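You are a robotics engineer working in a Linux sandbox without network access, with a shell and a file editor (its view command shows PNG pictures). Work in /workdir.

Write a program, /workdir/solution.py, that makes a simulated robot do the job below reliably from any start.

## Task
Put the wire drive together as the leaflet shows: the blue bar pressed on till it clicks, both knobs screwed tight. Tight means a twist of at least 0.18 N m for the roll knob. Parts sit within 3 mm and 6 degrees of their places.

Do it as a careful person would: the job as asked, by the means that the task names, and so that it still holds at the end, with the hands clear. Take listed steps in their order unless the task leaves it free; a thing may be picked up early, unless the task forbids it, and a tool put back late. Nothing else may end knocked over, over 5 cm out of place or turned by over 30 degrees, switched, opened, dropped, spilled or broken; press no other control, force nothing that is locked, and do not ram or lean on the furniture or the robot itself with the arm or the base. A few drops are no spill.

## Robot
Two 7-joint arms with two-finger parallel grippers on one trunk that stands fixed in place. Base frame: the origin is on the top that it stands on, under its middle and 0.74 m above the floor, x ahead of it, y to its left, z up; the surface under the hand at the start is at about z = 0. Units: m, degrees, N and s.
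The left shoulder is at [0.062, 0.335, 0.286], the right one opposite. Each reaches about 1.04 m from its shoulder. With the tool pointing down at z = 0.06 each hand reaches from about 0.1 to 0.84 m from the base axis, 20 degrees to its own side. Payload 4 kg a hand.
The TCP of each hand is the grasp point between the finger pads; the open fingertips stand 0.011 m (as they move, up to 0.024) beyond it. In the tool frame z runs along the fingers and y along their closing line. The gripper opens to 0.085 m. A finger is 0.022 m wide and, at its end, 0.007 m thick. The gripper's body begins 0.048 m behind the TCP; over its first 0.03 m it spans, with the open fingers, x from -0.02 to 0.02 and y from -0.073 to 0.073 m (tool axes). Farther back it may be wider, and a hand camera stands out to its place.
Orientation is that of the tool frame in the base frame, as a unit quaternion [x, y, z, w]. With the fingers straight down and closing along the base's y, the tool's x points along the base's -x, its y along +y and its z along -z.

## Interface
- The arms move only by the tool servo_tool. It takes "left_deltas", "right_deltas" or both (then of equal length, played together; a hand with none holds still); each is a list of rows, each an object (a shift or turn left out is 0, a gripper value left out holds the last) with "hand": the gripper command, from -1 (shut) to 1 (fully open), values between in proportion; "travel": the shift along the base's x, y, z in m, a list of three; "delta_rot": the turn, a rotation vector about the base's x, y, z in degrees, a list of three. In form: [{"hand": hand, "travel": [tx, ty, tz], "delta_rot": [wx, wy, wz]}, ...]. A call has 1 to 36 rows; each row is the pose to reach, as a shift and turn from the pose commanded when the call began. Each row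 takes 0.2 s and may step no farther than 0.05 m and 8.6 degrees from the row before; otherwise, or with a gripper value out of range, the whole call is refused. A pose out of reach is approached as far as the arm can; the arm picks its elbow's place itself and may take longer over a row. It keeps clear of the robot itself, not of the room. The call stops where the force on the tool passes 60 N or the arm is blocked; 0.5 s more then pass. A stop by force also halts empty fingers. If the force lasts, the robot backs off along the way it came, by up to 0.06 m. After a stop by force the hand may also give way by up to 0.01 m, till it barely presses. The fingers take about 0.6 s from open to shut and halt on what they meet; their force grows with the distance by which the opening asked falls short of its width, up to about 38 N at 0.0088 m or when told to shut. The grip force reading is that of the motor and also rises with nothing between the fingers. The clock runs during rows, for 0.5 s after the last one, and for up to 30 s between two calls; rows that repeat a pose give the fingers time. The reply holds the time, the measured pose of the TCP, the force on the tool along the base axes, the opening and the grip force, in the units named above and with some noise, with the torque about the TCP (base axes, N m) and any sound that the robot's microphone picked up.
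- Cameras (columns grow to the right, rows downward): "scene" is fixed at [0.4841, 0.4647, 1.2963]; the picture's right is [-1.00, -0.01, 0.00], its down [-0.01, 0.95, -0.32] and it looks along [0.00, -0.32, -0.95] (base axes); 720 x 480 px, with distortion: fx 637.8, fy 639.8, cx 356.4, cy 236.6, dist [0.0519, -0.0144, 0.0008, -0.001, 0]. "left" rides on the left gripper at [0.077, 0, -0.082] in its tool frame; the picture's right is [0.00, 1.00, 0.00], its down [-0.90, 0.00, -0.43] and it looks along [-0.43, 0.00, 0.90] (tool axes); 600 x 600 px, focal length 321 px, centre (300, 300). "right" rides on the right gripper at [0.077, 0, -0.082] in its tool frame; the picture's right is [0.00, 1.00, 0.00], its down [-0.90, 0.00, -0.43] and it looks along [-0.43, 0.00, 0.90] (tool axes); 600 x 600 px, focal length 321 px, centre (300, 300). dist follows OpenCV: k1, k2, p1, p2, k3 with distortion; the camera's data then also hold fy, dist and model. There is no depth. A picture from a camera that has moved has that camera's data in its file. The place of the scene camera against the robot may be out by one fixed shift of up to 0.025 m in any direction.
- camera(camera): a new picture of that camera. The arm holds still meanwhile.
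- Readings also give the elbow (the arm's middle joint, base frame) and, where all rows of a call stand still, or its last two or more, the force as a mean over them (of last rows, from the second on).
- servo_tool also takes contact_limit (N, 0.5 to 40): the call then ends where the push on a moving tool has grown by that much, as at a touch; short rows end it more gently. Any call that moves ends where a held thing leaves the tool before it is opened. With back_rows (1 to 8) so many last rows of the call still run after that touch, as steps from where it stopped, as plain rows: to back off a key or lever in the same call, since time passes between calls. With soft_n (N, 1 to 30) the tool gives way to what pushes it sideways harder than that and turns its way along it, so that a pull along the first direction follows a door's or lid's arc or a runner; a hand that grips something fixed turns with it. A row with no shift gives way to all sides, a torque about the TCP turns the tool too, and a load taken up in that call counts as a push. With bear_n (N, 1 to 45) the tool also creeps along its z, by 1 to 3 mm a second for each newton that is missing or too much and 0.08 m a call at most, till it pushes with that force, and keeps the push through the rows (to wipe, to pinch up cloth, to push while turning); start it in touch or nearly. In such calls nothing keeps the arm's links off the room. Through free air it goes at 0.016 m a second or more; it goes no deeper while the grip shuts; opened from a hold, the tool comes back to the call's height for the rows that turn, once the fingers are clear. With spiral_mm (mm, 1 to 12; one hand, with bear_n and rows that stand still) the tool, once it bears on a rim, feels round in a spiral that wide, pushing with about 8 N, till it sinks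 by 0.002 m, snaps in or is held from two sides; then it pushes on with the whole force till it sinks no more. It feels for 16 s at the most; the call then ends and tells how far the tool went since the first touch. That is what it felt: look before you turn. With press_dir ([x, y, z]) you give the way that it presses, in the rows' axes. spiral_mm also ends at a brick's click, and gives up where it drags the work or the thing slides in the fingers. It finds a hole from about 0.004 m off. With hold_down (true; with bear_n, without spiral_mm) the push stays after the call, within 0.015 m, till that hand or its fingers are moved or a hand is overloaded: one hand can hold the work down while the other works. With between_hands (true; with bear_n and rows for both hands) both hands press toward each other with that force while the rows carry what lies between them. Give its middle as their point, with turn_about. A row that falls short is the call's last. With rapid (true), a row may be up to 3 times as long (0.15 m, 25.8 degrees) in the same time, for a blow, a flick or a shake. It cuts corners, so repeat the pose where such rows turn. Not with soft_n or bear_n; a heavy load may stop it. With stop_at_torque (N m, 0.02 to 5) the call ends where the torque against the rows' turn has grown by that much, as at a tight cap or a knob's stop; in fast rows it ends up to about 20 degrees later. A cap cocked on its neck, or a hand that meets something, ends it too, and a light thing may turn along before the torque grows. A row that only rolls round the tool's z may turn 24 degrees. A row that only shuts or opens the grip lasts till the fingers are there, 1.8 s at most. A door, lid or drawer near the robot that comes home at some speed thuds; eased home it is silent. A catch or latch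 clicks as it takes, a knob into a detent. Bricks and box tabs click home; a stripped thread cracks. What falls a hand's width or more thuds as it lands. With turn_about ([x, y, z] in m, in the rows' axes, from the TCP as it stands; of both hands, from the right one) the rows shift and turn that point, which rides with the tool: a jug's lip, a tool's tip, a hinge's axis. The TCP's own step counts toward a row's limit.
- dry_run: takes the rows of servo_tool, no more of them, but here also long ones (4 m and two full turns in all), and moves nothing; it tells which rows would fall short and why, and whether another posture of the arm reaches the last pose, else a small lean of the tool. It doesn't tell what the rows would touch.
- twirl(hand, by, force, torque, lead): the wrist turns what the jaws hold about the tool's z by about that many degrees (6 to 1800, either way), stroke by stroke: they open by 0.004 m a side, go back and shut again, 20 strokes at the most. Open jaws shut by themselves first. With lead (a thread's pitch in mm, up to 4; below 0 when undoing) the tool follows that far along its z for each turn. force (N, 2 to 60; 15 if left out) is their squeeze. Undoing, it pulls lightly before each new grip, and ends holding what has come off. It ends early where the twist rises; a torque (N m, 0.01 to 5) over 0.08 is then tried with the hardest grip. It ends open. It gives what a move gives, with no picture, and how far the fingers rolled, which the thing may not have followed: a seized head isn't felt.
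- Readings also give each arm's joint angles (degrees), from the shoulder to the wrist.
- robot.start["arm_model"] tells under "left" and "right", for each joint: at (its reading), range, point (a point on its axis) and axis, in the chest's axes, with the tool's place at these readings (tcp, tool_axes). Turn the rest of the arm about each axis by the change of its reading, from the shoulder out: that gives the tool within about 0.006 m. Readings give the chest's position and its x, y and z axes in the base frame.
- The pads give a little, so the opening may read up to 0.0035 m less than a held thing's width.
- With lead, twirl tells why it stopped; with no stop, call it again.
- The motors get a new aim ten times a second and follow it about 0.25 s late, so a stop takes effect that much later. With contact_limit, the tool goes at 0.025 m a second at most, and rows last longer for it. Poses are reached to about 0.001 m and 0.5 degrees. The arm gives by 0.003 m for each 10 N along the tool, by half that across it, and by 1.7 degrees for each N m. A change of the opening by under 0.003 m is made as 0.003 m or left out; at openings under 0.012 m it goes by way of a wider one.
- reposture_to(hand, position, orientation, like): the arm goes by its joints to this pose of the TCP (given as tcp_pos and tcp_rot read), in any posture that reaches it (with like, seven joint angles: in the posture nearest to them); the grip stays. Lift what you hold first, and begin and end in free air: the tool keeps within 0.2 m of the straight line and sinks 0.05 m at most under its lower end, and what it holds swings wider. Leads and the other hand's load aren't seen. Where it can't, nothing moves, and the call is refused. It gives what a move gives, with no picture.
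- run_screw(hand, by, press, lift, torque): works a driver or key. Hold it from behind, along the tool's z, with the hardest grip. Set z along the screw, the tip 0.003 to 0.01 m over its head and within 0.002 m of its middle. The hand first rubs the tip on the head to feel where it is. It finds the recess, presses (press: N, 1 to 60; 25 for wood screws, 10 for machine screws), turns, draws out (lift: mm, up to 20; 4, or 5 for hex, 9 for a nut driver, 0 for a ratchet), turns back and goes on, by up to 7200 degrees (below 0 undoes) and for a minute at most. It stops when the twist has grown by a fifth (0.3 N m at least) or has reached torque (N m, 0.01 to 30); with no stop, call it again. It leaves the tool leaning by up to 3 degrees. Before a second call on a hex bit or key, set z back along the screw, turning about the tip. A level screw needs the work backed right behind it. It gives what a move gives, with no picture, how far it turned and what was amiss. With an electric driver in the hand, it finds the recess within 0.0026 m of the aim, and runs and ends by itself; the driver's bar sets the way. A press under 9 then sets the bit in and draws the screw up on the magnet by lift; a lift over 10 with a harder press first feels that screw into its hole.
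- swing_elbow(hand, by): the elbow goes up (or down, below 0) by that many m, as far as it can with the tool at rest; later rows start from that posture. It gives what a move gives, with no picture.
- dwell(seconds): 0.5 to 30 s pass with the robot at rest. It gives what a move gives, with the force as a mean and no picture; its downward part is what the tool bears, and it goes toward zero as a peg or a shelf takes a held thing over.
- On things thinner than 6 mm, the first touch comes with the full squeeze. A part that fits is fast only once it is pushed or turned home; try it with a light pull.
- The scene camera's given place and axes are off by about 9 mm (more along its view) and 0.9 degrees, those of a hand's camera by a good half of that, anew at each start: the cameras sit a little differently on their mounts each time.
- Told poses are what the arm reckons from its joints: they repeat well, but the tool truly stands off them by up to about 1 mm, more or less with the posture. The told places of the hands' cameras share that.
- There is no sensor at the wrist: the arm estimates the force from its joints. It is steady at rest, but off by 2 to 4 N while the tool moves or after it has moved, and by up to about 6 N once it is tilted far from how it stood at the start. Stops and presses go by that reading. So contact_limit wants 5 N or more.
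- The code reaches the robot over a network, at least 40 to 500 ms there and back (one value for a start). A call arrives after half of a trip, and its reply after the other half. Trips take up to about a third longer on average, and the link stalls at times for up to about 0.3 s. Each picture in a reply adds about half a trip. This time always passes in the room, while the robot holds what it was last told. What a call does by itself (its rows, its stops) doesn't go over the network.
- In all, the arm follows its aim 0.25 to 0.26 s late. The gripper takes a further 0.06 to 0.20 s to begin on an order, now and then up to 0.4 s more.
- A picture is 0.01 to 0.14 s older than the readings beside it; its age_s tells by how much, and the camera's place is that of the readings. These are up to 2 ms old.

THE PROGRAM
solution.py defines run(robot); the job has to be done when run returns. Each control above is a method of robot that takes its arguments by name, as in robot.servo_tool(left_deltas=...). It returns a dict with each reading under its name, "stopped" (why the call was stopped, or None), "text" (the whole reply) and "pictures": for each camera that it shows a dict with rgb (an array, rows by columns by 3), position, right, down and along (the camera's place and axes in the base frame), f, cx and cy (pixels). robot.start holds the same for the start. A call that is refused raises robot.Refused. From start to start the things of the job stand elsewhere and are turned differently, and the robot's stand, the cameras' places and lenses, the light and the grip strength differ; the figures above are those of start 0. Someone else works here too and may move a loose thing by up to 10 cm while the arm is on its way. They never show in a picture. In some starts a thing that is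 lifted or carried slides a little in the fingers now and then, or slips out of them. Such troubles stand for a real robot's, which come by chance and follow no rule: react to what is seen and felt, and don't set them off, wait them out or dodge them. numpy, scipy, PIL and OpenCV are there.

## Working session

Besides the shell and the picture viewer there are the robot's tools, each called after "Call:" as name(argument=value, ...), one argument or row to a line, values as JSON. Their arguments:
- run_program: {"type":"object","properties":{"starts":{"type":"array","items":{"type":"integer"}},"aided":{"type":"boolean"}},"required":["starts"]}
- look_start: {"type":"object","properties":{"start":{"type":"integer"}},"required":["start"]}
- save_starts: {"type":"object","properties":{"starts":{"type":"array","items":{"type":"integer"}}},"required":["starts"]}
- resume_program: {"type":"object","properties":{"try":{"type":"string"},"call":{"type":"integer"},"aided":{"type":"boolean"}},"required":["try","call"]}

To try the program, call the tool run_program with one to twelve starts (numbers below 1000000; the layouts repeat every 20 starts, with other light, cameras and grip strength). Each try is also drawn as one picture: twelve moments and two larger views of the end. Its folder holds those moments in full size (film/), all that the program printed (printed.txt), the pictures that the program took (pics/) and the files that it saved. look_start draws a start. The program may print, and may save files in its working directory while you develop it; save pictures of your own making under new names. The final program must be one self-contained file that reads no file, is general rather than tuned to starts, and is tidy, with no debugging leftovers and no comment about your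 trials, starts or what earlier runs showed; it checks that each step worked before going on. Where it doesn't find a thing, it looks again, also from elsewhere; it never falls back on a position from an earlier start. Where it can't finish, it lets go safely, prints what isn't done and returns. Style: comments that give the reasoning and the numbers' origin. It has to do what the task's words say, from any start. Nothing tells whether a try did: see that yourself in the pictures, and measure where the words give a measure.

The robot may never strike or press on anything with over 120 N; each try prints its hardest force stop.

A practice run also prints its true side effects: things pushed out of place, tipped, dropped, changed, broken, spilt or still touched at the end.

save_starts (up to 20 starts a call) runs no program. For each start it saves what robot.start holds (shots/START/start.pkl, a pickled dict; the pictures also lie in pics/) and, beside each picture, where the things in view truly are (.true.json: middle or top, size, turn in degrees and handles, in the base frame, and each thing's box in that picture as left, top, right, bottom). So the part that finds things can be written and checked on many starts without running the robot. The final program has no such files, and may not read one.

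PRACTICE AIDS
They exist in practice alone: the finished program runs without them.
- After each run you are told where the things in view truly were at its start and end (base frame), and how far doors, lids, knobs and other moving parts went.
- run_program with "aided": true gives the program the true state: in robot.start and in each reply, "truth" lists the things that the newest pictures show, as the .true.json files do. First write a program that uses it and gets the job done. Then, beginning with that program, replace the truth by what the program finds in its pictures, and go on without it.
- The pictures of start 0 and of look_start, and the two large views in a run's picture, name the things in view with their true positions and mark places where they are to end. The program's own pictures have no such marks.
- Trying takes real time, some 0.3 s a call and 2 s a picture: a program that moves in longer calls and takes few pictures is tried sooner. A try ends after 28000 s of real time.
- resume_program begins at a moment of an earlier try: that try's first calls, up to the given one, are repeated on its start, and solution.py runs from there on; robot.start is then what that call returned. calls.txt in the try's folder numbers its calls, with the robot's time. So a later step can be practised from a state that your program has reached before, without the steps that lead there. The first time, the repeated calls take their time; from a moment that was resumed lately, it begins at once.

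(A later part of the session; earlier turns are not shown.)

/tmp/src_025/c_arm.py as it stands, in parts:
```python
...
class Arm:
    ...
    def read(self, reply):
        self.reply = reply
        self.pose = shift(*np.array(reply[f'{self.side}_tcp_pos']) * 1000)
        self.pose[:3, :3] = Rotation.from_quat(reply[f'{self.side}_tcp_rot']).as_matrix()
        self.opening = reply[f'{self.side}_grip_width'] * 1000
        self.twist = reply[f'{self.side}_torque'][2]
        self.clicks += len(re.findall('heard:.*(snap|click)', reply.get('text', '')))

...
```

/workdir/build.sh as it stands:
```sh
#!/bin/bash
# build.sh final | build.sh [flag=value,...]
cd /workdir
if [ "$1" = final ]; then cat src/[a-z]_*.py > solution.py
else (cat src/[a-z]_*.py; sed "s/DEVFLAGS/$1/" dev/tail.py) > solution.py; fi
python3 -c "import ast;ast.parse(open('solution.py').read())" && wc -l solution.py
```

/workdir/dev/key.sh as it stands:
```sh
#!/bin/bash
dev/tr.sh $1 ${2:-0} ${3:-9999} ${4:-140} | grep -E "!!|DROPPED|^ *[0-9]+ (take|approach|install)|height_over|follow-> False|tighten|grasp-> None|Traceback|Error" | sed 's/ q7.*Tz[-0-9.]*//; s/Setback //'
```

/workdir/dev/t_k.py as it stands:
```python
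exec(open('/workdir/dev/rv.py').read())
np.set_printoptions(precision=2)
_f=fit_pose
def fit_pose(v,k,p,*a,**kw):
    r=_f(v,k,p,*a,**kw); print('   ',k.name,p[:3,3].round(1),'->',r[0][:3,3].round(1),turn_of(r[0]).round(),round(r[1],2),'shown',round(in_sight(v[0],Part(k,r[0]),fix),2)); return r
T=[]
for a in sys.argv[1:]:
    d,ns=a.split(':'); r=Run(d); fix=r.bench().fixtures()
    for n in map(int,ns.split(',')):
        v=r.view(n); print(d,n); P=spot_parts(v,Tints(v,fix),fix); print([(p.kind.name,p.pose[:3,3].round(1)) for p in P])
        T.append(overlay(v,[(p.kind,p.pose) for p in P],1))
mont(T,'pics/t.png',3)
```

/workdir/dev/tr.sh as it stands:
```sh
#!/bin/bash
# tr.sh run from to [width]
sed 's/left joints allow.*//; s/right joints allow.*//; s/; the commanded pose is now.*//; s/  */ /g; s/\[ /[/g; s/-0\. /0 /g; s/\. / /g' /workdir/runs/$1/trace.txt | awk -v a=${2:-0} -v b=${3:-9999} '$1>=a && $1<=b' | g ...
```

```bash
cd /workdir && python3 dev/t_k.py 024_start212:350,356,359 | tail -20; dev/tr.sh 024_start212 356 400 120 | grep -E "look_at|update"
```

```text
    keeper bar [224.3 118.5   7.7] -> [224.4 118.7   7.7] [125. 130.  -0.] 0.96 shown 1.0
    roll knob [368.6 -38.5  15.5] -> [369.8 -37.9  15.5] [ 0.  0. -0.] 0.95 shown 1.0
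    roll knob [368.5 -38.2  13.4] -> [367.8 -38.5  13.4] [-14.  85.  16.] 0.39 shown 1.0
    roll knob [371.3 -37.6  15.5] -> [372.2 -37.7  15.5] [  0. 180.   0.] 0.47 shown 1.0
    pressure roll [333.2 402.6   6. ] -> [333.3 403.1   6. ] [-0. -0. -0.] 0.1 shown 1.0
    pressure roll [110.7 398.9   6. ] -> [111.2 399.8   6. ] [-0.  0.  0.] 0.2 shown 0.46
[('roll knob', array([369.8, -37.9,  15.5])), ('keeper bar', array([223.8, 120.2,   7.8]))]
024_start212 359
    drive roll [817.2 402.1  18. ] -> [817.1 402.2  18. ] [-32.  86.  32.] 0.11 shown 0.75
    drive roll [173.7 400.8   6. ] -> [173.9 402.1   6. ] [-0.  0. 35.] 0.12 shown 0.81
    drive roll [187.4 390.   18. ] -> [187.5 391.3  18. ] [-90.  53.  90.] 0.12 shown 0.67
    roll knob [628.8 527.8  15.5] -> [628.8 527.8  15.5] [0. 0. 0.] 0.04 shown 1.0
    roll knob [637.  544.9  13.4] -> [637.  544.9  13.4] [-94.  44. 100.] 0.0 shown 0.99
    roll knob [635.4 544.3  13.4] -> [635.4 544.3  13.4] [ 94. -44. 100.] 0.03 shown 1.0
    roll knob [642.4 551.5  15.5] -> [642.4 551.5  15.5] [   0. -180.   -0.] 0.03 shown 0.81
    roll knob [399.  508.9  15.5] -> [398.8 508.3  15.5] [-0.  0. -0.] 0.3 shown 1.0
    roll knob [398.2 512.1  13.4] -> [398.1 511.2  13.4] [-84.  53.  90.] 0.33 shown 1.0
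    roll knob [397.7 521.2  13.4] -> [399.6 520.6  13.4] [ 80. -56.  86.] 0.32 shown 1.0
    roll knob [394.5 512.5  15.5] -> [394.9 512.7  15.5] [ -0. 180.  -0.] 0.28 shown 1.0
[]
356 update-> [<roll knob P[369.8 -37.9 15.5 0 0 0 ] d1.0>, <keeper bar P[223.8 120.2 7.8 0 0 92.3] d0.9>] 
356 look_at [500 200 0.] 200 
359 update-> [] 
359 look_at [700 0 0.] 200 
362 update-> [] 
362 look_at [700 200 0.] 200 
365 update-> [] 
365 look_at [700 -200 0.] 200 
368 update-> [<roll knob P[738.7 -215.3 15.5 0 0 0 ] d1.1>] 
368 look_at [300 -200 0.] 200 
368 look_at [500 -400 0.] 200 
368 look_at [300 200 0.] 200 
371 update-> [<keeper bar T[228.8 120.8 7.7 0 0 -87.8] d1.0>] 
371 look_at [100 0 0.] 200 
374 update-> [<keeper bar P[224.5 123.2 7.8 0 0 92.2] d1.0>] 
374 look_at [100 -200 0.] 200 
377 update-> [] 
377 look_at [300 -400 0.] 200 
377 look_at [100 200 0.] 200 
377 look_at [100 -400 0.] 200 
377 look_at [700 -400 0.] 200 
377 look_at [500 400 0.] 200 
380 update-> [] 
380 look_at [300 400 0.] 200 
383 update-> [] 
383 look_at [700 400 0.] 200 
386 update-> [] 
386 look_at [900 200 0.] 200 
389 update-> [] 
389 look_at [900 0 0.] 200 
392 update-> [] 
392 look_at [900 -200 0.] 200 
395 update-> [] 
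395 look_at [900 -400 0.] 200 
395 look_at [900 400 0.] 200 
398 update-> [] 
398 look_at [100 400 0.] 200 
398 look_at [831.7 395 0 ] 150 
```

View /workdir/pics/t.png

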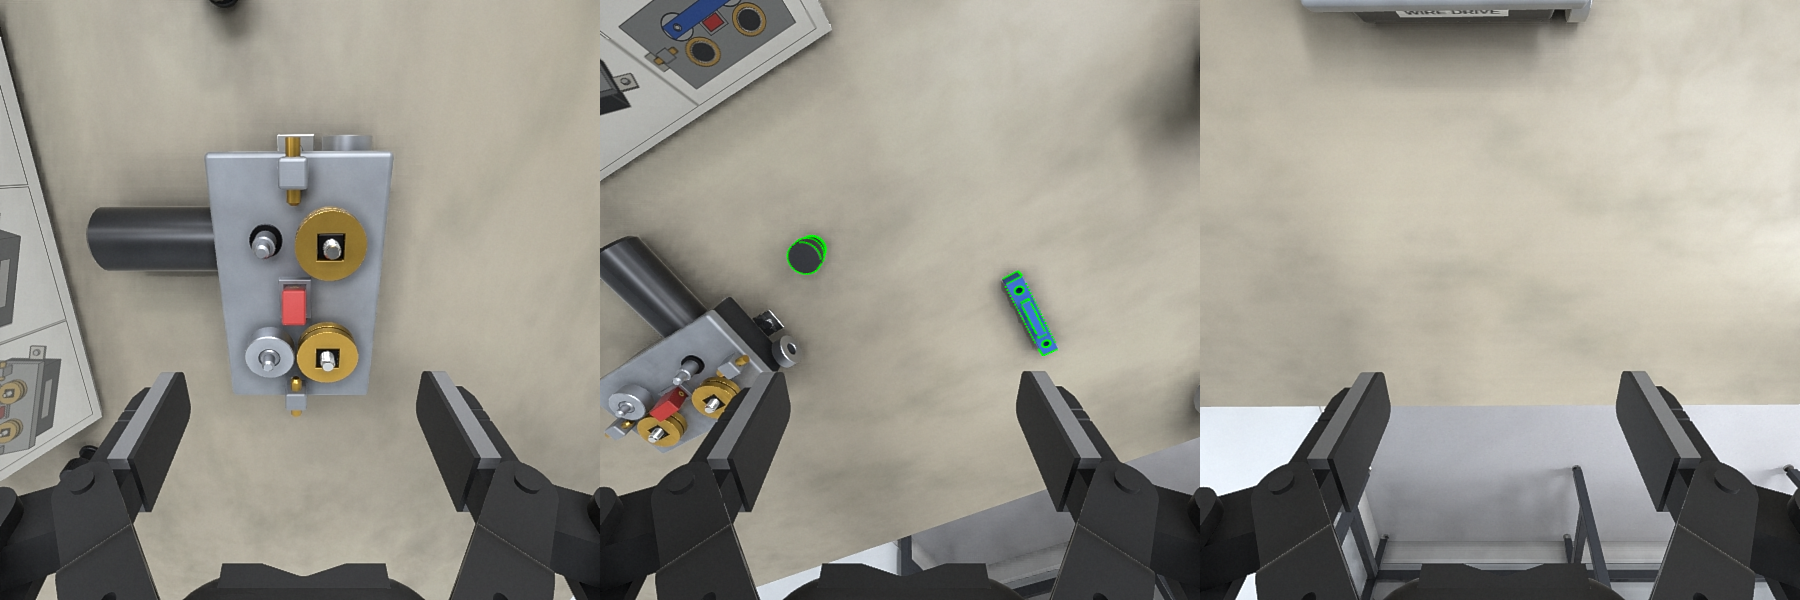

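```bash
cd /workdir && ./build.sh "" && df -h . | tail -1 && du -sh runs
```

```text
1968 solution.py
/dev/vda        252G  4.1G   78G   5% /
2.6G	runs
```

Call:
run_program(
  starts=[308,309,310,311,312,313,314,315,316,317,318,319],
)

```text
start 308: the program ran to its end; ended at 629 s after 369 calls; force stops 0; side effects: none; picture: runs/026_start308/film.png
truly, at the start (base frame, m): drive roll middle [0.414, 0.049, 0.006], turned 150.0 degrees; pressure roll middle [0.735, -0.027, 0.006], turned -14.0 degrees; drive roll middle [0.342, 0.146, 0.006], turned -76.0 degrees; pressure roll middle [0.226, 0.132, 0.006], turned 12.0 degrees; wire guide middle [0.685, -0.044, 0.013], turned 154.0 degrees; roll knob middle [0.72, 0.079, 0.016], turned -143.0 degrees; roll knob middle [0.264, -0.075, 0.016], turned 54.0 degrees; keeper bar middle [0.358, -0.046, 0.008], turned -164.0 degrees; leaflet middle [0.527, -0.265, 0.133], turned -180.0 degrees
truly, at the end (base frame, m): drive roll middle [0.564, 0.019, 0.067], turned 90.0 degrees; pressure roll middle [0.564, -0.016, 0.067], turned -132.0 degrees; drive roll middle [0.496, 0.019, 0.067], turned 180.0 degrees; pressure roll middle [0.496, -0.015, 0.067], turned -104.0 degrees; wire guide middle [0.53, 0.0, 0.071], turned 180.0 degrees; roll knob middle [0.72, 0.079, 0.016], turned -143.0 degrees; roll knob middle [0.264, -0.075, 0.016], turned 54.0 degrees; keeper bar middle [0.447, -0.037, 0.008], turned 118.0 degrees; leaflet middle [0.527, -0.265, 0.133], turned -180.0 degrees
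Stopped: the keeper bar could not be fitted: no way to take the keeper bar was found. Not done: keeper bar, roll knob
369 calls, 775 s; ['the wire guide slipped out', 'the drive roll slipped out', 'the fingers missed the drive roll', 'the drive roll is not where it was', 'the pressure roll slipped out', 'the keeper bar slipped out', 'no way to take the keeper bar was found', 'Unfinished the keeper bar could not be fitted: no way to take the keeper bar was found']

start 309: the program ran to its end; ended at 1123 s after 400 calls; force stops 0; side effects: none; picture: runs/026_start309/film.png
truly, at the start (base frame, m): drive roll middle [0.693, 0.01, 0.006], turned 75.0 degrees; pressure roll middle [0.572, -0.1, 0.006], turned 59.0 degrees; drive roll middle [0.372, 0.192, 0.006], turned -68.0 degrees; pressure roll middle [0.429, -0.136, 0.006], turned -72.0 degrees; wire guide middle [0.562, -0.158, 0.013], turned 127.0 degrees; roll knob middle [0.876, -0.02, 0.016], turned 102.0 degrees; roll knob middle [0.328, 0.032, 0.016], turned -150.0 degrees; keeper bar middle [0.206, -0.007, 0.008], turned -24.0 degrees; leaflet middle [0.446, -0.308, 0.133], turned 173.0 degrees
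truly, at the end (base frame, m): drive roll middle [0.564, 0.019, 0.067], turned -2.0 degrees; pressure roll middle [0.564, -0.015, 0.067], turned -82.0 degrees; drive roll middle [0.496, 0.019, 0.067], turned -91.0 degrees; pressure roll middle [0.496, -0.016, 0.067], turned 165.0 degrees; wire guide middle [0.53, 0.0, 0.071], turned -179.0 degrees; roll knob middle [0.496, 0.019, 0.088], turned -3.0 degrees; roll knob middle [0.564, 0.019, 0.088], turned 33.0 degrees; keeper bar middle [0.53, -0.016, 0.082], turned 0.0 degrees; leaflet middle [0.446, -0.308, 0.133], turned 173.0 degrees
400 calls, 1230 s; ['the drive roll slipped out', 'the drive roll is not where it was', 'the pressure roll slipped out']

start 310: the program ran to its end; ended at 929 s after 511 calls; force stops 0; side effects: none; picture: runs/026_start310/film.png
truly, at the start (base frame, m): drive roll middle [0.764, 0.059, 0.006], turned -21.0 degrees; pressure roll middle [0.748, 0.253, 0.006], turned 37.0 degrees; drive roll middle [0.513, 0.145, 0.006], turned 155.0 degrees; pressure roll middle [0.44, 0.133, 0.006], turned 131.0 degrees; wire guide middle [0.716, 0.166, 0.013], turned -98.0 degrees; roll knob middle [0.731, -0.022, 0.016], turned -95.0 degrees; roll knob middle [0.672, -0.059, 0.016], turned 138.0 degrees; keeper bar middle [0.25, 0.03, 0.008], turned -68.0 degrees; leaflet middle [0.565, -0.221, 0.133], turned -173.0 degrees
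truly, at the end (base frame, m): drive roll middle [0.546, 0.069, 0.067], turned 179.0 degrees; pressure roll middle [0.614, 0.034, 0.067], turned -135.0 degrees; drive roll middle [0.614, 0.069, 0.067], turned 0.0 degrees; pressure roll middle [0.556, -0.093, 0.015], turned 22.0 degrees; wire guide middle [0.573, 0.05, 0.073], turned -178.0 degrees; roll knob middle [0.731, -0.022, 0.016], turned -95.0 degrees; roll knob middle [0.665, -0.073, 0.016], turned 145.0 degrees; keeper bar middle [0.25, 0.03, 0.008], turned -68.0 degrees; leaflet middle [0.565, -0.221, 0.133], turned -173.0 degrees
Stopped: the pressure roll could not be fitted: no way to take the pressure roll was found. Not done: pressure roll, keeper bar, roll knob
511 calls, 1178 s; ['the wire guide slipped out', 'the drive roll is not where it was', 'the pressure roll slipped out', 'no pressure roll was found', 'the pressure roll is not where it was', 'no way to take the pressure roll was found', 'Unfinished the pressure roll could not be fitted: no way to take the pressure roll was found']

start 311: the program ran to its end; ended at 1055 s after 447 calls; force stops 0; side effects: none; picture: runs/026_start311/film.png
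truly, at the start (base frame, m): drive roll middle [0.753, -0.03, 0.006], turned 176.0 degrees; pressure roll middle [0.831, 0.088, 0.006], turned -23.0 degrees; drive roll middle [0.222, 0.08, 0.006], turned 57.0 degrees; pressure roll middle [0.56, -0.086, 0.006], turned -92.0 degrees; wire guide middle [0.635, 0.075, 0.013], turned 5.0 degrees; roll knob middle [0.682, -0.109, 0.016], turned 33.0 degrees; roll knob middle [0.578, 0.086, 0.016], turned -135.0 degrees; keeper bar middle [0.412, 0.164, 0.008], turned 144.0 degrees; leaflet middle [0.547, -0.29, 0.133], turned 167.0 degrees
truly, at the end (base frame, m): drive roll middle [0.564, 0.019, 0.067], turned 178.0 degrees; pressure roll middle [0.496, -0.015, 0.067], turned -108.0 degrees; drive roll middle [0.496, 0.019, 0.067], turned -91.0 degrees; pressure roll middle [0.564, -0.016, 0.067], turned -138.0 degrees; wire guide middle [0.53, 0.0, 0.071], turned 1.0 degrees; roll knob middle [0.496, 0.019, 0.088], turned 28.0 degrees; roll knob middle [0.564, 0.019, 0.088], turned -21.0 degrees; keeper bar middle [0.53, -0.016, 0.082], turned 180.0 degrees; leaflet middle [0.547, -0.29, 0.133], turned 167.0 degrees
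447 calls, 1198 s; ['the drive roll slipped out', 'the fingers missed the drive roll', 'the drive roll is not where it was', 'the pressure roll slipped out', 'the roll knob is not where it was']

start 312: the program ran to its end; ended at 1156 s after 411 calls; force stops 0; side effects: none; picture: runs/026_start312/film.png
truly, at the start (base frame, m): drive roll middle [0.667, -0.066, 0.006], turned -155.0 degrees; pressure roll middle [0.738, -0.049, 0.006], turned -52.0 degrees; drive roll middle [0.32, 0.085, 0.006], turned 102.0 degrees; pressure roll middle [0.448, 0.096, 0.006], turned 26.0 degrees; wire guide middle [0.692, 0.032, 0.013], turned 40.0 degrees; roll knob middle [0.738, -0.216, 0.016], turned 150.0 degrees; roll knob middle [0.369, -0.039, 0.016], turned -54.0 degrees; keeper bar middle [0.226, 0.121, 0.008], turned -89.0 degrees; leaflet middle [0.465, -0.267, 0.133], turned 176.0 degrees
truly, at the end (base frame, m): drive roll middle [0.496, 0.019, 0.067], turned -92.0 degrees; pressure roll middle [0.496, -0.016, 0.067], turned -140.0 degrees; drive roll middle [0.564, 0.019, 0.067], turned 89.0 degrees; pressure roll middle [0.564, -0.016, 0.067], turned -121.0 degrees; wire guide middle [0.53, 0.0, 0.071], turned 0.0 degrees; roll knob middle [0.496, 0.019, 0.088], turned 85.0 degrees; roll knob middle [0.564, 0.019, 0.088], turned 159.0 degrees; keeper bar middle [0.53, -0.016, 0.082], turned 0.0 degrees; leaflet middle [0.465, -0.267, 0.133], turned 176.0 degrees
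411 calls, 1196 s; ['the drive roll is not where it was', 'the roll knob is not where it was']

start 313: the program ran to its end; ended at 979 s after 382 calls; force stops 0; side effects: none; picture: runs/026_start313/film.png
truly, at the start (base frame, m): drive roll middle [0.731, 0.129, 0.006], turned 50.0 degrees; pressure roll middle [0.589, 0.107, 0.006], turned -5.0 degrees; drive roll middle [0.342, -0.028, 0.006], turned -5.0 degrees; pressure roll middle [0.306, -0.15, 0.006], turned 103.0 degrees; wire guide middle [0.744, 0.019, 0.013], turned 43.0 degrees; roll knob middle [0.688, 0.22, 0.016], turned -134.0 degrees; roll knob middle [0.516, 0.255, 0.016], turned 158.0 degrees; keeper bar middle [0.26, 0.014, 0.008], turned -20.0 degrees; leaflet middle [0.612, -0.246, 0.133], turned -171.0 degrees
truly, at the end (base frame, m): drive roll middle [0.614, 0.019, 0.067], turned -93.0 degrees; pressure roll middle [0.614, -0.015, 0.067], turned -157.0 degrees; drive roll middle [0.546, 0.019, 0.067], turned -2.0 degrees; pressure roll middle [0.546, -0.016, 0.067], turned -15.0 degrees; wire guide middle [0.58, 0.0, 0.071], turned 0.0 degrees; roll knob middle [0.614, 0.019, 0.088], turned 107.0 degrees; roll knob middle [0.546, 0.019, 0.088], turned -98.0 degrees; keeper bar middle [0.58, -0.016, 0.082], turned 0.0 degrees; leaflet middle [0.612, -0.246, 0.133], turned -171.0 degrees
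382 calls, 1105 s; ['the wire guide slipped out', 'the drive roll slipped out']

start 314: the program ran to its end; ended at 947 s after 356 calls; force stops 0; side effects: none; picture: runs/026_start314/film.png
truly, at the start (base frame, m): drive roll middle [0.427, -0.066, 0.006], turned 90.0 degrees; pressure roll middle [0.391, 0.144, 0.006], turned 140.0 degrees; drive roll middle [0.341, -0.064, 0.006], turned -113.0 degrees; pressure roll middle [0.313, -0.141, 0.006], turned -167.0 degrees; wire guide middle [0.736, 0.026, 0.013], turned -152.0 degrees; roll knob middle [0.531, 0.103, 0.016], turned 167.0 degrees; roll knob middle [0.387, 0.069, 0.016], turned -148.0 degrees; keeper bar middle [0.604, -0.105, 0.008], turned 105.0 degrees; leaflet middle [0.628, -0.315, 0.133], turned -173.0 degrees
truly, at the end (base frame, m): drive roll middle [0.496, 0.019, 0.067], turned -1.0 degrees; pressure roll middle [0.564, -0.015, 0.067], turned 167.0 degrees; drive roll middle [0.564, 0.019, 0.067], turned 179.0 degrees; pressure roll middle [0.496, -0.016, 0.067], turned 106.0 degrees; wire guide middle [0.53, 0.0, 0.071], turned -180.0 degrees; roll knob middle [0.564, 0.019, 0.088], turned -13.0 degrees; roll knob middle [0.496, 0.019, 0.088], turned 167.0 degrees; keeper bar middle [0.53, -0.015, 0.082], turned -180.0 degrees; leaflet middle [0.628, -0.315, 0.133], turned -173.0 degrees
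356 calls, 1052 s; ['the pressure roll is not where it was', 'the fingers missed the roll knob']

start 315: the program ran to its end; ended at 1001 s after 387 calls; force stops 0; side effects: none; picture: runs/026_start315/film.png
truly, at the start (base frame, m): drive roll middle [0.742, 0.103, 0.006], turned -121.0 degrees; pressure roll middle [0.702, -0.006, 0.006], turned 110.0 degrees; drive roll middle [0.547, 0.114, 0.006], turned -115.0 degrees; pressure roll middle [0.309, -0.027, 0.006], turned -14.0 degrees; wire guide middle [0.689, -0.061, 0.013], turned 150.0 degrees; roll knob middle [0.739, -0.109, 0.016], turned -44.0 degrees; roll knob middle [0.539, -0.099, 0.016], turned -76.0 degrees; keeper bar middle [0.348, -0.09, 0.008], turned 9.0 degrees; leaflet middle [0.563, -0.274, 0.133], turned -176.0 degrees
truly, at the end (base frame, m): drive roll middle [0.496, 0.019, 0.067], turned 178.0 degrees; pressure roll middle [0.564, -0.016, 0.067], turned -72.0 degrees; drive roll middle [0.564, 0.019, 0.067], turned -92.0 degrees; pressure roll middle [0.496, -0.016, 0.067], turned -136.0 degrees; wire guide middle [0.53, 0.0, 0.071], turned 180.0 degrees; roll knob middle [0.496, 0.019, 0.088], turned -23.0 degrees; roll knob middle [0.564, 0.019, 0.088], turned 160.0 degrees; keeper bar middle [0.53, -0.016, 0.082], turned 180.0 degrees; leaflet middle [0.563, -0.274, 0.133], turned -176.0 degrees
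387 calls, 1115 s; ['the fingers missed the drive roll', 'the pressure roll slipped out', 'the roll knob is not where it was']

start 316: the program ran to its end; ended at 968 s after 334 calls; force stops 0; side effects: none; picture: runs/026_start316/film.png
truly, at the start (base frame, m): drive roll middle [0.688, 0.099, 0.006], turned 111.0 degrees; pressure roll middle [0.813, -0.088, 0.006], turned 42.0 degrees; drive roll middle [0.451, 0.123, 0.006], turned -166.0 degrees; pressure roll middle [0.563, 0.168, 0.006], turned -51.0 degrees; wire guide middle [0.602, -0.073, 0.013], turned -142.0 degrees; roll knob middle [0.744, 0.048, 0.016], turned 106.0 degrees; roll knob middle [0.274, -0.084, 0.016], turned -55.0 degrees; keeper bar middle [0.271, 0.047, 0.008], turned -27.0 degrees; leaflet middle [0.528, -0.251, 0.133], turned 173.0 degrees
truly, at the end (base frame, m): drive roll middle [0.564, 0.019, 0.067], turned -1.0 degrees; pressure roll middle [0.496, -0.016, 0.067], turned -43.0 degrees; drive roll middle [0.496, 0.019, 0.067], turned 89.0 degrees; pressure roll middle [0.564, -0.016, 0.067], turned 150.0 degrees; wire guide middle [0.53, 0.0, 0.071], turned 179.0 degrees; roll knob middle [0.564, 0.019, 0.088], turned -11.0 degrees; roll knob middle [0.496, 0.019, 0.088], turned -52.0 degrees; keeper bar middle [0.53, -0.015, 0.082], turned 0.0 degrees; leaflet middle [0.528, -0.251, 0.133], turned 173.0 degrees
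334 calls, 1019 s; ['the drive roll is not where it was']

start 317: the program ran to its end; ended at 1007 s after 546 calls; force stops 0; side effects: wd knob1 on the floor; picture: runs/026_start317/film.png
truly, at the start (base frame, m): drive roll middle [0.717, 0.244, 0.006], turned 159.0 degrees; pressure roll middle [0.559, 0.105, 0.006], turned 66.0 degrees; drive roll middle [0.482, -0.074, 0.006], turned 86.0 degrees; pressure roll middle [0.222, -0.125, 0.006], turned -31.0 degrees; wire guide middle [0.606, -0.086, 0.013], turned 125.0 degrees; roll knob middle [0.695, -0.113, 0.016], turned 45.0 degrees; roll knob middle [0.423, -0.109, 0.016], turned 74.0 degrees; keeper bar middle [0.34, 0.037, 0.008], turned 161.0 degrees; leaflet middle [0.469, -0.299, 0.133], turned 178.0 degrees
truly, at the end (base frame, m): drive roll middle [0.546, 0.019, 0.067], turned 0.0 degrees; pressure roll middle [0.614, -0.015, 0.067], turned 14.0 degrees; drive roll middle [0.614, 0.019, 0.067], turned 88.0 degrees; pressure roll middle [0.546, -0.016, 0.067], turned -119.0 degrees; wire guide middle [0.58, 0.0, 0.071], turned -180.0 degrees; roll knob middle [0.614, 0.019, 0.088], turned -70.0 degrees; keeper bar middle [0.58, -0.015, 0.082], turned -180.0 degrees; leaflet middle [0.469, -0.299, 0.133], turned 178.0 degrees
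Stopped: no roll knob was found. Not done: roll knob
546 calls, 1166 s; ['the drive roll slipped out', 'the pressure roll slipped out', 'the roll knob slipped out', 'no roll knob was found', 'Unfinished no roll knob was found']

start 318: the program ran to its end; ended at 613 s after 316 calls; force stops 0; side effects: none; picture: runs/026_start318/film.png
truly, at the start (base frame, m): drive roll middle [0.764, 0.092, 0.006], turned -134.0 degrees; pressure roll middle [0.759, 0.15, 0.006], turned -88.0 degrees; drive roll middle [0.555, 0.16, 0.006], turned -131.0 degrees; pressure roll middle [0.315, -0.09, 0.006], turned 174.0 degrees; wire guide middle [0.679, -0.063, 0.013], turned 99.0 degrees; roll knob middle [0.72, 0.034, 0.016], turned 105.0 degrees; roll knob middle [0.476, 0.22, 0.016], turned -131.0 degrees; keeper bar middle [0.269, 0.01, 0.008], turned 172.0 degrees; leaflet middle [0.463, -0.267, 0.133], turned 174.0 degrees
truly, at the end (base frame, m): drive roll middle [0.399, -0.024, 0.006], turned -171.0 degrees; pressure roll middle [0.759, 0.15, 0.006], turned -88.0 degrees; drive roll middle [0.564, 0.069, 0.067], turned 91.0 degrees; pressure roll middle [0.315, -0.09, 0.006], turned 174.0 degrees; wire guide middle [0.53, 0.05, 0.071], turned 179.0 degrees; roll knob middle [0.72, 0.034, 0.016], turned 105.0 degrees; keeper bar middle [0.269, 0.01, 0.008], turned 172.0 degrees; leaflet middle [0.463, -0.267, 0.133], turned 174.0 degrees
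Stopped: no drive roll was found. Not done: drive roll, pressure roll, keeper bar, roll knob
316 calls, 689 s; ['the drive roll slipped out', 'the drive roll is not where it was', 'no drive roll was found', 'Unfinished no drive roll was found']

start 319: the program ran to its end; ended at 1408 s after 507 calls; force stops 0; side effects: none; picture: runs/026_start319/film.png
truly, at the start (base frame, m): drive roll middle [0.757, -0.002, 0.006], turned 173.0 degrees; pressure roll middle [0.634, 0.201, 0.006], turned 94.0 degrees; drive roll middle [0.381, 0.095, 0.006], turned 106.0 degrees; pressure roll middle [0.349, -0.001, 0.006], turned -16.0 degrees; wire guide middle [0.67, 0.037, 0.013], turned 159.0 degrees; roll knob middle [0.642, 0.133, 0.016], turned 7.0 degrees; roll knob middle [0.2, -0.095, 0.016], turned 6.0 degrees; keeper bar middle [0.605, -0.047, 0.008], turned 3.0 degrees; leaflet middle [0.526, -0.222, 0.133], turned -172.0 degrees
truly, at the end (base frame, m): drive roll middle [0.496, 0.069, 0.067], turned -91.0 degrees; pressure roll middle [0.564, 0.034, 0.067], turned -70.0 degrees; drive roll middle [0.564, 0.069, 0.067], turned -1.0 degrees; pressure roll middle [0.496, 0.035, 0.067], turned -117.0 degrees; wire guide middle [0.53, 0.05, 0.071], turned -1.0 degrees; roll knob middle [0.564, 0.069, 0.088], turned -55.0 degrees; roll knob middle [0.496, 0.069, 0.088], turned -64.0 degrees; keeper bar middle [0.53, 0.034, 0.082], turned 0.0 degrees; leaflet middle [0.526, -0.222, 0.133], turned -172.0 degrees
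507 calls, 1380 s; ['the wire guide slipped out', 'the drive roll slipped out', 'the fingers missed the drive roll', 'the pressure roll slipped out']
```

```bash
cd /workdir; for s in 308 310; do echo == $s; dev/key.sh 026_start$s 0 9999 165 | head -75; done
```

```text
== 308
 34 install wire guide P[530.5 -1.2 71 0 0 0.4] 
 34 approach <wire guide P[687.1 -43.7 13 0 0 155.8] d0.9> 
 40 take <wire guide P[685.6 -45.4 13 0 0 157.4] d1.3> G(T[682.5 -44.1 29 -5.8 -13.8 157.4] w12+10 stage) 
 49 approach <wire guide P[325.6 24.4 13 0 0 0.9] d1.4> 
 52 take <wire guide P[325.5 24.6 13 0 0 0.2] d1.5> G(T[325.5 24.6 33 0 0 -179.8] w12+10 direct) 
 57 follow-> False t121 T[350.6 61.2 84.3 0.1 0.2 -179.7] stopped in row 4 (left hand): the held thing left the tool
 57 !! the wire guide slipped out
 60 approach <wire guide P[317.9 24.7 8.8 -1.7 90 1.7] d1.1> 
 64 take <wire guide P[317.4 24.9 8.8 -1 90 1 ] d1.2> G(T[317.4 24.9 27 0 0 -178.7] w12+10 stage) 
 70 follow-> False t145 T[325.6 25.7 27.3 -0.1 0.3 -160 ] stopped in row 17 (left hand): the force on the tool changed by as muc
 73 approach <wire guide P[325.3 25.2 8.8 -15.8 89 15.8] d1.3> 
 78 take <wire guide P[325.2 25.3 8.8 -16.3 88.9 16.3] d1.4> G(T[338.6 30.4 28.5 -14.2 37.4 -159.3] w12+10 stage) 
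 93 approach <wire guide P[224.2 -150.7 13 0 0 21 ] d1.5> 
 96 take <wire guide P[224.5 -150.6 13 0 0 20.5] d1.5> G(T[224.5 -150.6 33 0 0 -159.5] w12+10 direct) 
115 height_over-> -0.21  
115 install drive roll P[564.3 18.2 67 0 0 0.4] 
115 approach <drive roll P[414.8 49 6 0 0 -30.4] d1.2> 
119 take <drive roll P[414.6 47.8 6 0 0 -30.3] d1.4> G(T[411.2 49.8 27.1 0 0 149.7] w36+10 direct) 
124 follow-> False t238 T[482.6 190.1 102.3 0 0 121.3] stopped in row 8 (left hand): the held thing left the tool
124 !! the drive roll slipped out
127 approach <drive roll P[451.4 141.1 6 0 0 39.2] d1.2> 
131 take <drive roll P[450.6 141.4 6 0 0 38.9] d1.4> G(T[448.1 144.5 27.1 0 0 128.9] w36+10 direct) 
135 !! the fingers missed the drive roll
138 approach <drive roll P[428 187.2 6 0 0 34.1] d1.2> 
141 take <drive roll P[428.3 187.1 6 0 0 34.2] d1.4> G(T[426 190.4 27.1 0 0 124.2] w36+10 direct) 
160 height_over-> 0.10  
160 install drive roll P[496.3 17.7 67 0 0 0.4] 
160 approach <drive roll P[342.5 143.7 6 0 0 14.6] d1.4> 
164 !! the drive roll is not where it was
167 approach <drive roll P[342.5 144.8 6 0 0 14.5] d1.3> 
172 take <drive roll P[342 144.4 6 0 0 14.3] d1.4> G(T[338.1 143.4 27.1 0 0 -165.7] w36+10 direct) 
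191 height_over-> 0.27  
191 install pressure roll P[564.6 -16.4 67 0 0 0.4] 
191 approach <pressure roll P[735.9 -28.3 6 0 0 2.1] d1.2> 
194 take <pressure roll P[735.6 -28.2 6 0 0 11.2] d1.5> G(T[732.5 -29.4 29 5.4 -14 -158.8] w30+10 stage) 
199 follow-> False t363 T[641.5 70.9 75.1 4.7 -14.5 -161.2] stopped in row 7 (left hand): the held thing left the tool
199 !! the pressure roll slipped out
202 approach <pressure roll P[688 16.2 6 0 0 -8.3] d1.2> 
206 take <pressure roll P[687.3 15.9 6 0 0 -5.1] d1.4> G(T[691.4 18.8 27.5 0 0 -145.1] w30+10 direct) 
225 height_over-> -0.22  
225 install pressure roll P[496.6 -16.9 67 0 0 0.4] 
225 approach <pressure roll P[227.4 129.8 6 0 0 8.6] d1.0> 
229 take <pressure roll P[226.8 131.4 6 0 0 9.4] d1.3> G(T[229.7 133 29 -7.4 13.1 -150.6] w30+10 stage) 
238 approach <pressure roll P[350.1 24.9 6 0 0 8.4] d1.3> 
241 take <pressure roll P[349.8 24.5 6 0 0 7.9] d1.4> G(T[354.6 26 27.5 0 0 -162.1] w30+10 direct) 
260 height_over-> -0.01  
269 height_over-> 0.00  
269 install wire guide P[530.5 -1.2 71 0 0 0.4] 0.00 
269 install keeper bar P[530.6 -16.7 81.8 0 0 0.4] 
269 approach <keeper bar P[358.8 -47.7 7.8 0 0 16.2] d1.0> 
273 take <keeper bar P[357.8 -47.1 7.8 0 0 16.4] d1.4> G(T[336.7 -53.3 27.1 0 0 16.4] w16+10 direct) 
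278 follow-> False t497 T[475.9 -29.9 132 -0.3 0.2 122.1] stopped in row 20 (left hand): the held thing left the tool
278 !! the keeper bar slipped out
281 approach <keeper bar P[435.2 -99.8 8 89.9 4.4 4.4] d0.6> 
287 take <keeper bar P[434.5 -96.8 7.9 -89.9 -4.6 4.6] d1.2> G(T[426.1 -97.6 28.5 4.1 -39.8 5.8] w16+10 stage) 
292 follow-> False t524 T[388.1 -49.7 102.8 24.3 -35.5 137.5] stopped in row 24 (left hand): the held thing left the tool
292 !! the keeper bar slipped out
295 approach <keeper bar P[447.7 -38.4 7.9 -53.4 -89.7 89.7] d1.3> 
295 grasp-> None  
298 grasp-> None  
298 !! no way to take the keeper bar was found
301 approach <keeper bar P[447.6 -38.9 8 -53.1 -90 90 ] d1.0> 
301 grasp-> None  
304 grasp-> None  
304 !! no way to take the keeper bar was found
307 approach <keeper bar P[449.3 -38.1 7.9 53.4 89.6 89.6] d0.9> 
307 grasp-> None  
310 grasp-> None  
310 !! no way to take the keeper bar was found
313 approach <keeper bar P[449.3 -38.1 7.9 53.5 89.6 89.6] d0.9> 
313 grasp-> None  
316 grasp-> None  
316 !! no way to take the keeper bar was found
319 approach <keeper bar P[447.6 -38.9 8 -53.1 -90 90 ] d1.0> 
319 grasp-> None  
== 310
 33 install wire guide P[579.7 50.3 71 0 0 -0.2] 
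 33 approach <wire guide P[716.4 166.7 13 0 0 83.1] d0.9> 
 37 take <wire guide P[715.4 167 13 0 0 80.7] d1.4> G(T[715.4 167 33 0 0 -99.3] w12+10 direct) 
 42 follow-> False t78 T[608.6 118.6 113.8 0.4 -0.2 -161.4] stopped in row 12 (left hand): the held thing left the tool
 42 !! the wire guide slipped out
 46 approach <wire guide P[630 165.7 13 0 0 28.3] d1.5> 
 50 take <wire guide P[629.7 165.6 13 0 0 32.2] d1.5> G(T[629.7 165.6 33 0 0 -147.8] w12+10 direct) 
 69 height_over-> -0.69  
 69 install drive roll P[613.8 69.2 67 0 0 -0.2] 
 69 approach <drive roll P[513.1 145.9 6 0 0 -25.4] d1.1> 
 73 take <drive roll P[512.8 145.7 6 0 0 -26.2] d1.5> G(T[511 142.1 27.1 0 0 -116.2] w36+10 direct) 
 92 height_over-> -0.10  
 92 install drive roll P[545.8 69.5 67 0 0 -0.2] 
 92 approach <drive roll P[763.8 59 6 0 0 -20.9] d1.1> 
 96 take <drive roll P[763.2 59.5 6 0 0 -20.8] d1.5> G(T[760.7 57.5 28.6 9.5 -11.6 -140.8] w36+10 stage) 
105 approach <drive roll P[425.3 -0.3 6 0 0 30.4] d1.5> 
108 !! the drive roll is not where it was
124 approach <drive roll P[425 1 6 0 0 30.] d1.1> 
130 take <drive roll P[425.7 0.4 6 0 0 30.6] d1.5> G(T[422.3 -1.7 27.1 0 0 -149.4] w36+10 direct) 
149 height_over-> 0.04  
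149 install pressure roll P[613.7 34.6 67 0 0 -0.2] 
149 approach <pressure roll P[439.7 133.6 6 0 0 -9.2] d1.0> 
152 take <pressure roll P[439.8 132.9 6 0 0 8.2] d1.4> G(T[442.4 137.1 27.5 0 0 -121.8] w30+10 direct) 
157 follow-> False t293 T[611.9 28.5 129.7 0.2 0 89.5] stopped in row 27 (left hand): the held thing left the tool
157 !! the pressure roll slipped out
167 height_over-> None  
180 approach <pressure roll P[747.9 254 6 0 0 -7.8] d1.5> 
184 take <pressure roll P[747.4 253.7 6 0 0 -9.1] d1.4> G(T[748.2 258.6 27.5 0 0 -99.1] w30+10 direct) 
203 height_over-> -0.43  
203 install pressure roll P[545.7 34.9 67 0 0 -0.2] 
270 !! no pressure roll was found
312 approach <pressure roll P[719.7 -41.1 6 0 0 0 ] d0.4> 
316 !! the pressure roll is not where it was
359 approach <pressure roll P[719.9 -41.1 6 0 0 0 ] d0.4> 
362 !! the pressure roll is not where it was
404 approach <pressure roll P[719.8 -41 6 0 0 3.1] d0.4> 
407 !! the pressure roll is not where it was
449 approach <pressure roll P[719.6 -41.4 6 0 0 0 ] d0.4> 
452 !! the pressure roll is not where it was
455 approach <pressure roll P[558.6 -90.6 15 -85 57.6 85 ] d0.9> 
455 grasp-> None  (3s cpu)
458 grasp-> None  
458 !! no way to take the pressure roll was found
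461 approach <pressure roll P[556.1 -92.4 15 -85.6 57.1 85.6] d1.2> 
461 grasp-> None  
464 grasp-> None  
464 !! no way to take the pressure roll was found
467 approach <pressure roll P[556 -92.3 15 -85.6 57 85.6] d1.2> 
467 grasp-> None  
470 grasp-> None  
470 !! no way to take the pressure roll was found
473 approach <pressure roll P[556 -92.5 15 -85.3 57.3 85.3] d1.1> 
473 grasp-> None  
476 grasp-> None  
476 !! no way to take the pressure roll was found
479 approach <pressure roll P[555.9 -92.7 15 -85.5 57.2 85.5] d1.2> 
479 grasp-> None  
482 !! the pressure roll is not where it was
485 approach <pressure roll P[556 -92.7 15 -85.8 56.9 85.8] d1.2> 
485 grasp-> None  
488 grasp-> None  
488 !! no way to take the pressure roll was found
491 approach <pressure roll P[556.2 -92.6 15 -85.3 57.3 85.3] d1.2> 
491 grasp-> None  (3s cpu)
494 grasp-> None  (3s cpu)
494 !! no way to take the pressure roll was found
497 approach <pressure roll P[556.1 -92.4 15 -85.5 57.1 85.5] d1.1> 
497 grasp-> None  (3s cpu)
500 grasp-> None  (3s cpu)
500 !! no way to take the pressure roll was found
503 approach <pressure roll P[556.1 -92.6 15 -85.5 57.2 85.5] d1.3> 
503 grasp-> None  (3s cpu)
506 grasp-> None  (3s cpu)
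506 !! no way to take the pressure roll was found
509 !! Unfinished the pressure roll could not be fitted: no way to take the pressure roll was found
```

```bash
cd /workdir && for s in 317 318; do echo == $s; dev/key.sh 026_start$s 0 9999 165 | grep -A3 -B3 -E "!!" | head -60; done
```

```text
== 317
 80 approach <drive roll P[715.3 245.7 6 0 0 -20.7] d0.7> 
 84 take <drive roll P[717.9 244.1 6 0 0 -20.7] d1.4> G(T[716.5 240.4 27.1 0 0 -110.7] w36+10 direct) 
 89 follow-> False t144 T[628.7 201.4 98.5 0.3 -0.2 -119.5] stopped in row 8 (left hand): the held thing left the tool
 89 !! the drive roll slipped out
 92 approach <drive roll P[654.8 219.5 6 0 0 -18.1] d1.2> 
 96 take <drive roll P[655.1 219.8 6 0 0 -17.7] d1.5> G(T[653.9 216 27.1 0 0 -107.7] w36+10 direct) 
115 height_over-> -0.17  
--
115 approach <pressure roll P[557.2 105.4 6 0 0 -4.6] d1.2> 
118 take <pressure roll P[558.9 105.8 6 0 0 -7.2] d1.4> G(T[561.2 110.3 27.5 0 0 -117.2] w30+10 direct) 
123 follow-> False t196 T[608.8 36.3 118.2 0.4 0 109.6] stopped in row 23 (left hand): the held thing left the tool
123 !! the pressure roll slipped out
141 approach <pressure roll P[619.8 100.4 6 0 0 -6.7] d1.1> 
145 take <pressure roll P[621.4 99.7 6 0 0 -3.2] d1.4> G(T[620.2 94.8 27.5 0 0 76.8] w30+10 direct) 
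150 follow-> False t254 T[617.1 67.8 115.5 0.1 0.1 87.7] heard: thud stopped in row 12 (left hand): the held thing left the tool
150 !! the pressure roll slipped out
168 approach <pressure roll P[618.1 119.1 6 0 0 6.1] d1.1> 
172 take <pressure roll P[619.7 118.3 6 0 0 -2.4] d1.4> G(T[617.8 113.7 27.5 0 0 67.6] w30+10 direct) 
191 height_over-> -0.85  
--
191 approach <pressure roll P[225.2 -126.8 6 0 0 6.6] d0.6> 
195 take <pressure roll P[222.2 -124.8 6 0 0 -7.5] d1.4> G(T[227.1 -123.7 27.5 0 0 -167.5] w30+10 direct) 
200 follow-> False t340 T[256.5 -115.2 77.1 0.1 0.1 -177.1] stopped in row 4 (left hand): the held thing left the tool
200 !! the pressure roll slipped out
203 approach <pressure roll P[219.2 -129.7 6 0 0 6.5] d1.2> 
207 take <pressure roll P[219 -129.5 6 0 0 8 ] d1.4> G(T[224 -129.7 27.5 0 0 178 ] w30+10 direct) 
226 height_over-> -0.70  
--
337 approach <roll knob P[424.6 -109.2 15.5 0 0 0 ] d1.0> 
340 take <roll knob P[423.4 -108.9 15.5 0 0 0 ] d1.3> G(T[423.4 -108.9 43 0 0 -140 ] w27+10 direct) 
345 follow-> False t723 T[543.4 24.3 133.9 0.1 -0.1 161.8] stopped in row 15 (left hand): the held thing left the tool
345 !! the roll knob slipped out
354 height_over-> None  
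416 !! no roll knob was found
480 !! no roll knob was found
544 !! Unfinished no roll knob was found
== 318
108 approach <drive roll P[400.3 -26 6 0 0 9.2] d1.5> 
111 take <drive roll P[400.3 -25.8 6 0 0 9.5] d1.4> G(T[396.3 -26.4 27.1 0 0 -170.5] w36+10 direct) 
116 follow-> False t246 T[398.6 -23 118.1 -0.1 0 -173.8] stopped in row 4 (left hand): the held thing left the tool
116 !! the drive roll slipped out
119 approach <drive roll P[398.5 -23.9 6 0 0 8.8] d1.3> 
123 !! the drive roll is not where it was
188 !! no drive roll was found
252 !! no drive roll was found
316 !! Unfinished no drive roll was found
```

```bash
cd /workdir && cat > dev/t_slip.py <<'E'
exec(open('/workdir/dev/rv.py').read())
# for each real slip: the grasp, time since the grip, distance carried, height, where the part was next seen
for g in sys.argv[1:]:
  for d in sorted(glob.glob('runs/'+g)):
    L=pickle.load(open(d+'/log.pkl','rb')); tape,tr=L[1],L[2]; takes=0; out=[]
    for i,l in enumerate(tr):
        if re.match(r' *\d+ +take <',l): last=l; takes+=1
        if 'slipped out' in l:
            n=int(l[:4]); k=tape[n-1][1]; r=tape[n-1][2]; side='left' if 'left_deltas' in k else 'right'
            rows=k.get(side+'_deltas',[]); m=re.search(r'row (\d+)',r['stopped'] or ''); row=int(m.group(1)) if m else -1
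            n0=int(last[:4]); ns=[j for j in range(n0,n) if tape[j][1].get(side+'_deltas',[{}])[0].get('hand')==-1]; t0=tape[ns[0]][2]['time_s']; p0=np.array(tape[ns[0]][2][side+'_tcp_pos'])*1e3
            p=np.array(r[side+'_tcp_pos'])*1e3
            out.append(f"   {n:3d} {re.search('<([a-z ]+) [PT]',last).group(1):14s}{'stage ' if 'stage' in last else 'direct'} row {row}/{len(rows)} dt {r['time_s']-t0:.1f} far {norm((p-p0)[:2]):.0f} z {p[2]:.0f} toHousing {norm(p[:2]-L[3][1][:2,3]):.0f} F{r[side+'_grasp_force']}")
    print(d[5:],takes,'takes'); print('\n'.join(out)) if out else 0
E
python3 dev/t_slip.py '022*' '026*'
```

```text
022_start200 0 takes
022_start201 0 takesTraceback (most recent call last):
  File "/workdir/dev/t_slip.py", line 11, in <module>
    n0=int(last[:4]); ns=[j for j in range(n0,n) if tape[j][1].get(side+'_deltas',[{}])[0].get('hand')==-1]; t0=tape[ns[0]][2]['time_s']; p0=np.array(tape[ns[0]][2][side+'_tcp_pos'])*1e3
           ^^^^
NameError: name 'last' is not defined. Did you mean: 'list'?
```

```bash
cd /workdir && sed -i "s/re.match(r' \*\\\\d+ +take <',l)/re.match(r' *\\\\d+ +take +<',l)/" dev/t_slip.py && python3 dev/t_slip.py '022*' '026*'
```

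```text
022_start200 11 takes
022_start201 11 takes
022_start202 9 takes
    60 drive roll    direct row 4/16 dt 1.5 far 34 z 85 toHousing 247 F2.4
022_start203 10 takes
    61 drive roll    stage  row 13/26 dt 4.8 far 240 z 119 toHousing 129 F26.9
    86 drive roll    direct row 4/29 dt 2.8 far 35 z 79 toHousing 154 F19.9
022_start204 9 takes
022_start205 12 takes
026_start308 15 takes
    57 wire guide    direct row 4/18 dt 2.2 far 44 z 84 toHousing 190 F33.5
   124 drive roll    direct row 8/17 dt 3.4 far 158 z 102 toHousing 197 F32.4
   199 pressure roll stage  row 7/22 dt 3.0 far 135 z 75 toHousing 132 F23.7
   278 keeper bar    direct row 20/32 dt 5.3 far 141 z 132 toHousing 62 F32.1
   292 keeper bar    stage  row 24/36 dt 6.4 far 62 z 103 toHousing 150 F33.9
026_start309 12 takes
    66 drive roll    direct row 15/16 dt 4.9 far 129 z 120 toHousing 43 F24.2
    99 drive roll    direct row 4/16 dt 2.8 far 26 z 91 toHousing 157 F23.7
   187 pressure roll direct row 5/26 dt 3.1 far 0 z 117 toHousing 107 F16.6
026_start310 7 takes
    42 wire guide    direct row 12/16 dt 3.5 far 117 z 114 toHousing 74 F21.8
   157 pressure roll direct row 27/30 dt 7.4 far 201 z 130 toHousing 39 F16.0
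026_start311 14 takes
    66 drive roll    stage  row 5/24 dt 2.4 far 46 z 104 toHousing 195 F29.1
   189 pressure roll direct row 4/19 dt 2.1 far 0 z 102 toHousing 150 F26.8
026_start312 12 takes
026_start313 13 takes
    59 wire guide    direct row 14/17 dt 3.6 far 132 z 119 toHousing 53 F34.7
    97 drive roll    direct row 22/30 dt 5.4 far 110 z 111 toHousing 102 F34.4
   132 drive roll    direct row 4/22 dt 1.9 far 41 z 92 toHousing 214 F24.3
   158 drive roll    direct row 4/18 dt 1.6 far 26 z 89 toHousing 224 F34.8
026_start314 10 takes
026_start315 13 takes
   151 pressure roll stage  row 9/20 dt 3.1 far 187 z 74 toHousing 131 F21.1
026_start316 10 takes
026_start317 13 takes
    89 drive roll    direct row 8/31 dt 2.3 far 95 z 98 toHousing 207 F23.4
   123 pressure roll direct row 23/27 dt 5.9 far 88 z 118 toHousing 46 F15.3
   150 pressure roll direct row 12/17 dt 3.7 far 27 z 116 toHousing 77 F23.5
   200 pressure roll direct row 4/20 dt 1.5 far 31 z 77 toHousing 344 F20.8
   345 roll knob     direct row 15/17 dt 4.0 far 179 z 134 toHousing 44 F23.2
026_start318 5 takes
   116 drive roll    direct row 4/21 dt 3.1 far 4 z 118 toHousing 150 F31.0
026_start319 20 takes
    43 wire guide    direct row 6/17 dt 3.6 far 94 z 90 toHousing 118 F34.2
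    55 wire guide    direct row 16/16 dt 5.5 far 126 z 125 toHousing 1 F34.7
   130 wire guide    direct row 10/20 dt 4.7 far 174 z 115 toHousing 195 F34.4
   205 drive roll    direct row 19/19 dt 6.7 far 125 z 119 toHousing 42 F34.7
   262 drive roll    direct row 9/13 dt 4.2 far 147 z 113 toHousing 95 F26.5
   329 pressure roll direct row 13/24 dt 5.5 far 173 z 105 toHousing 165 F28.9
```

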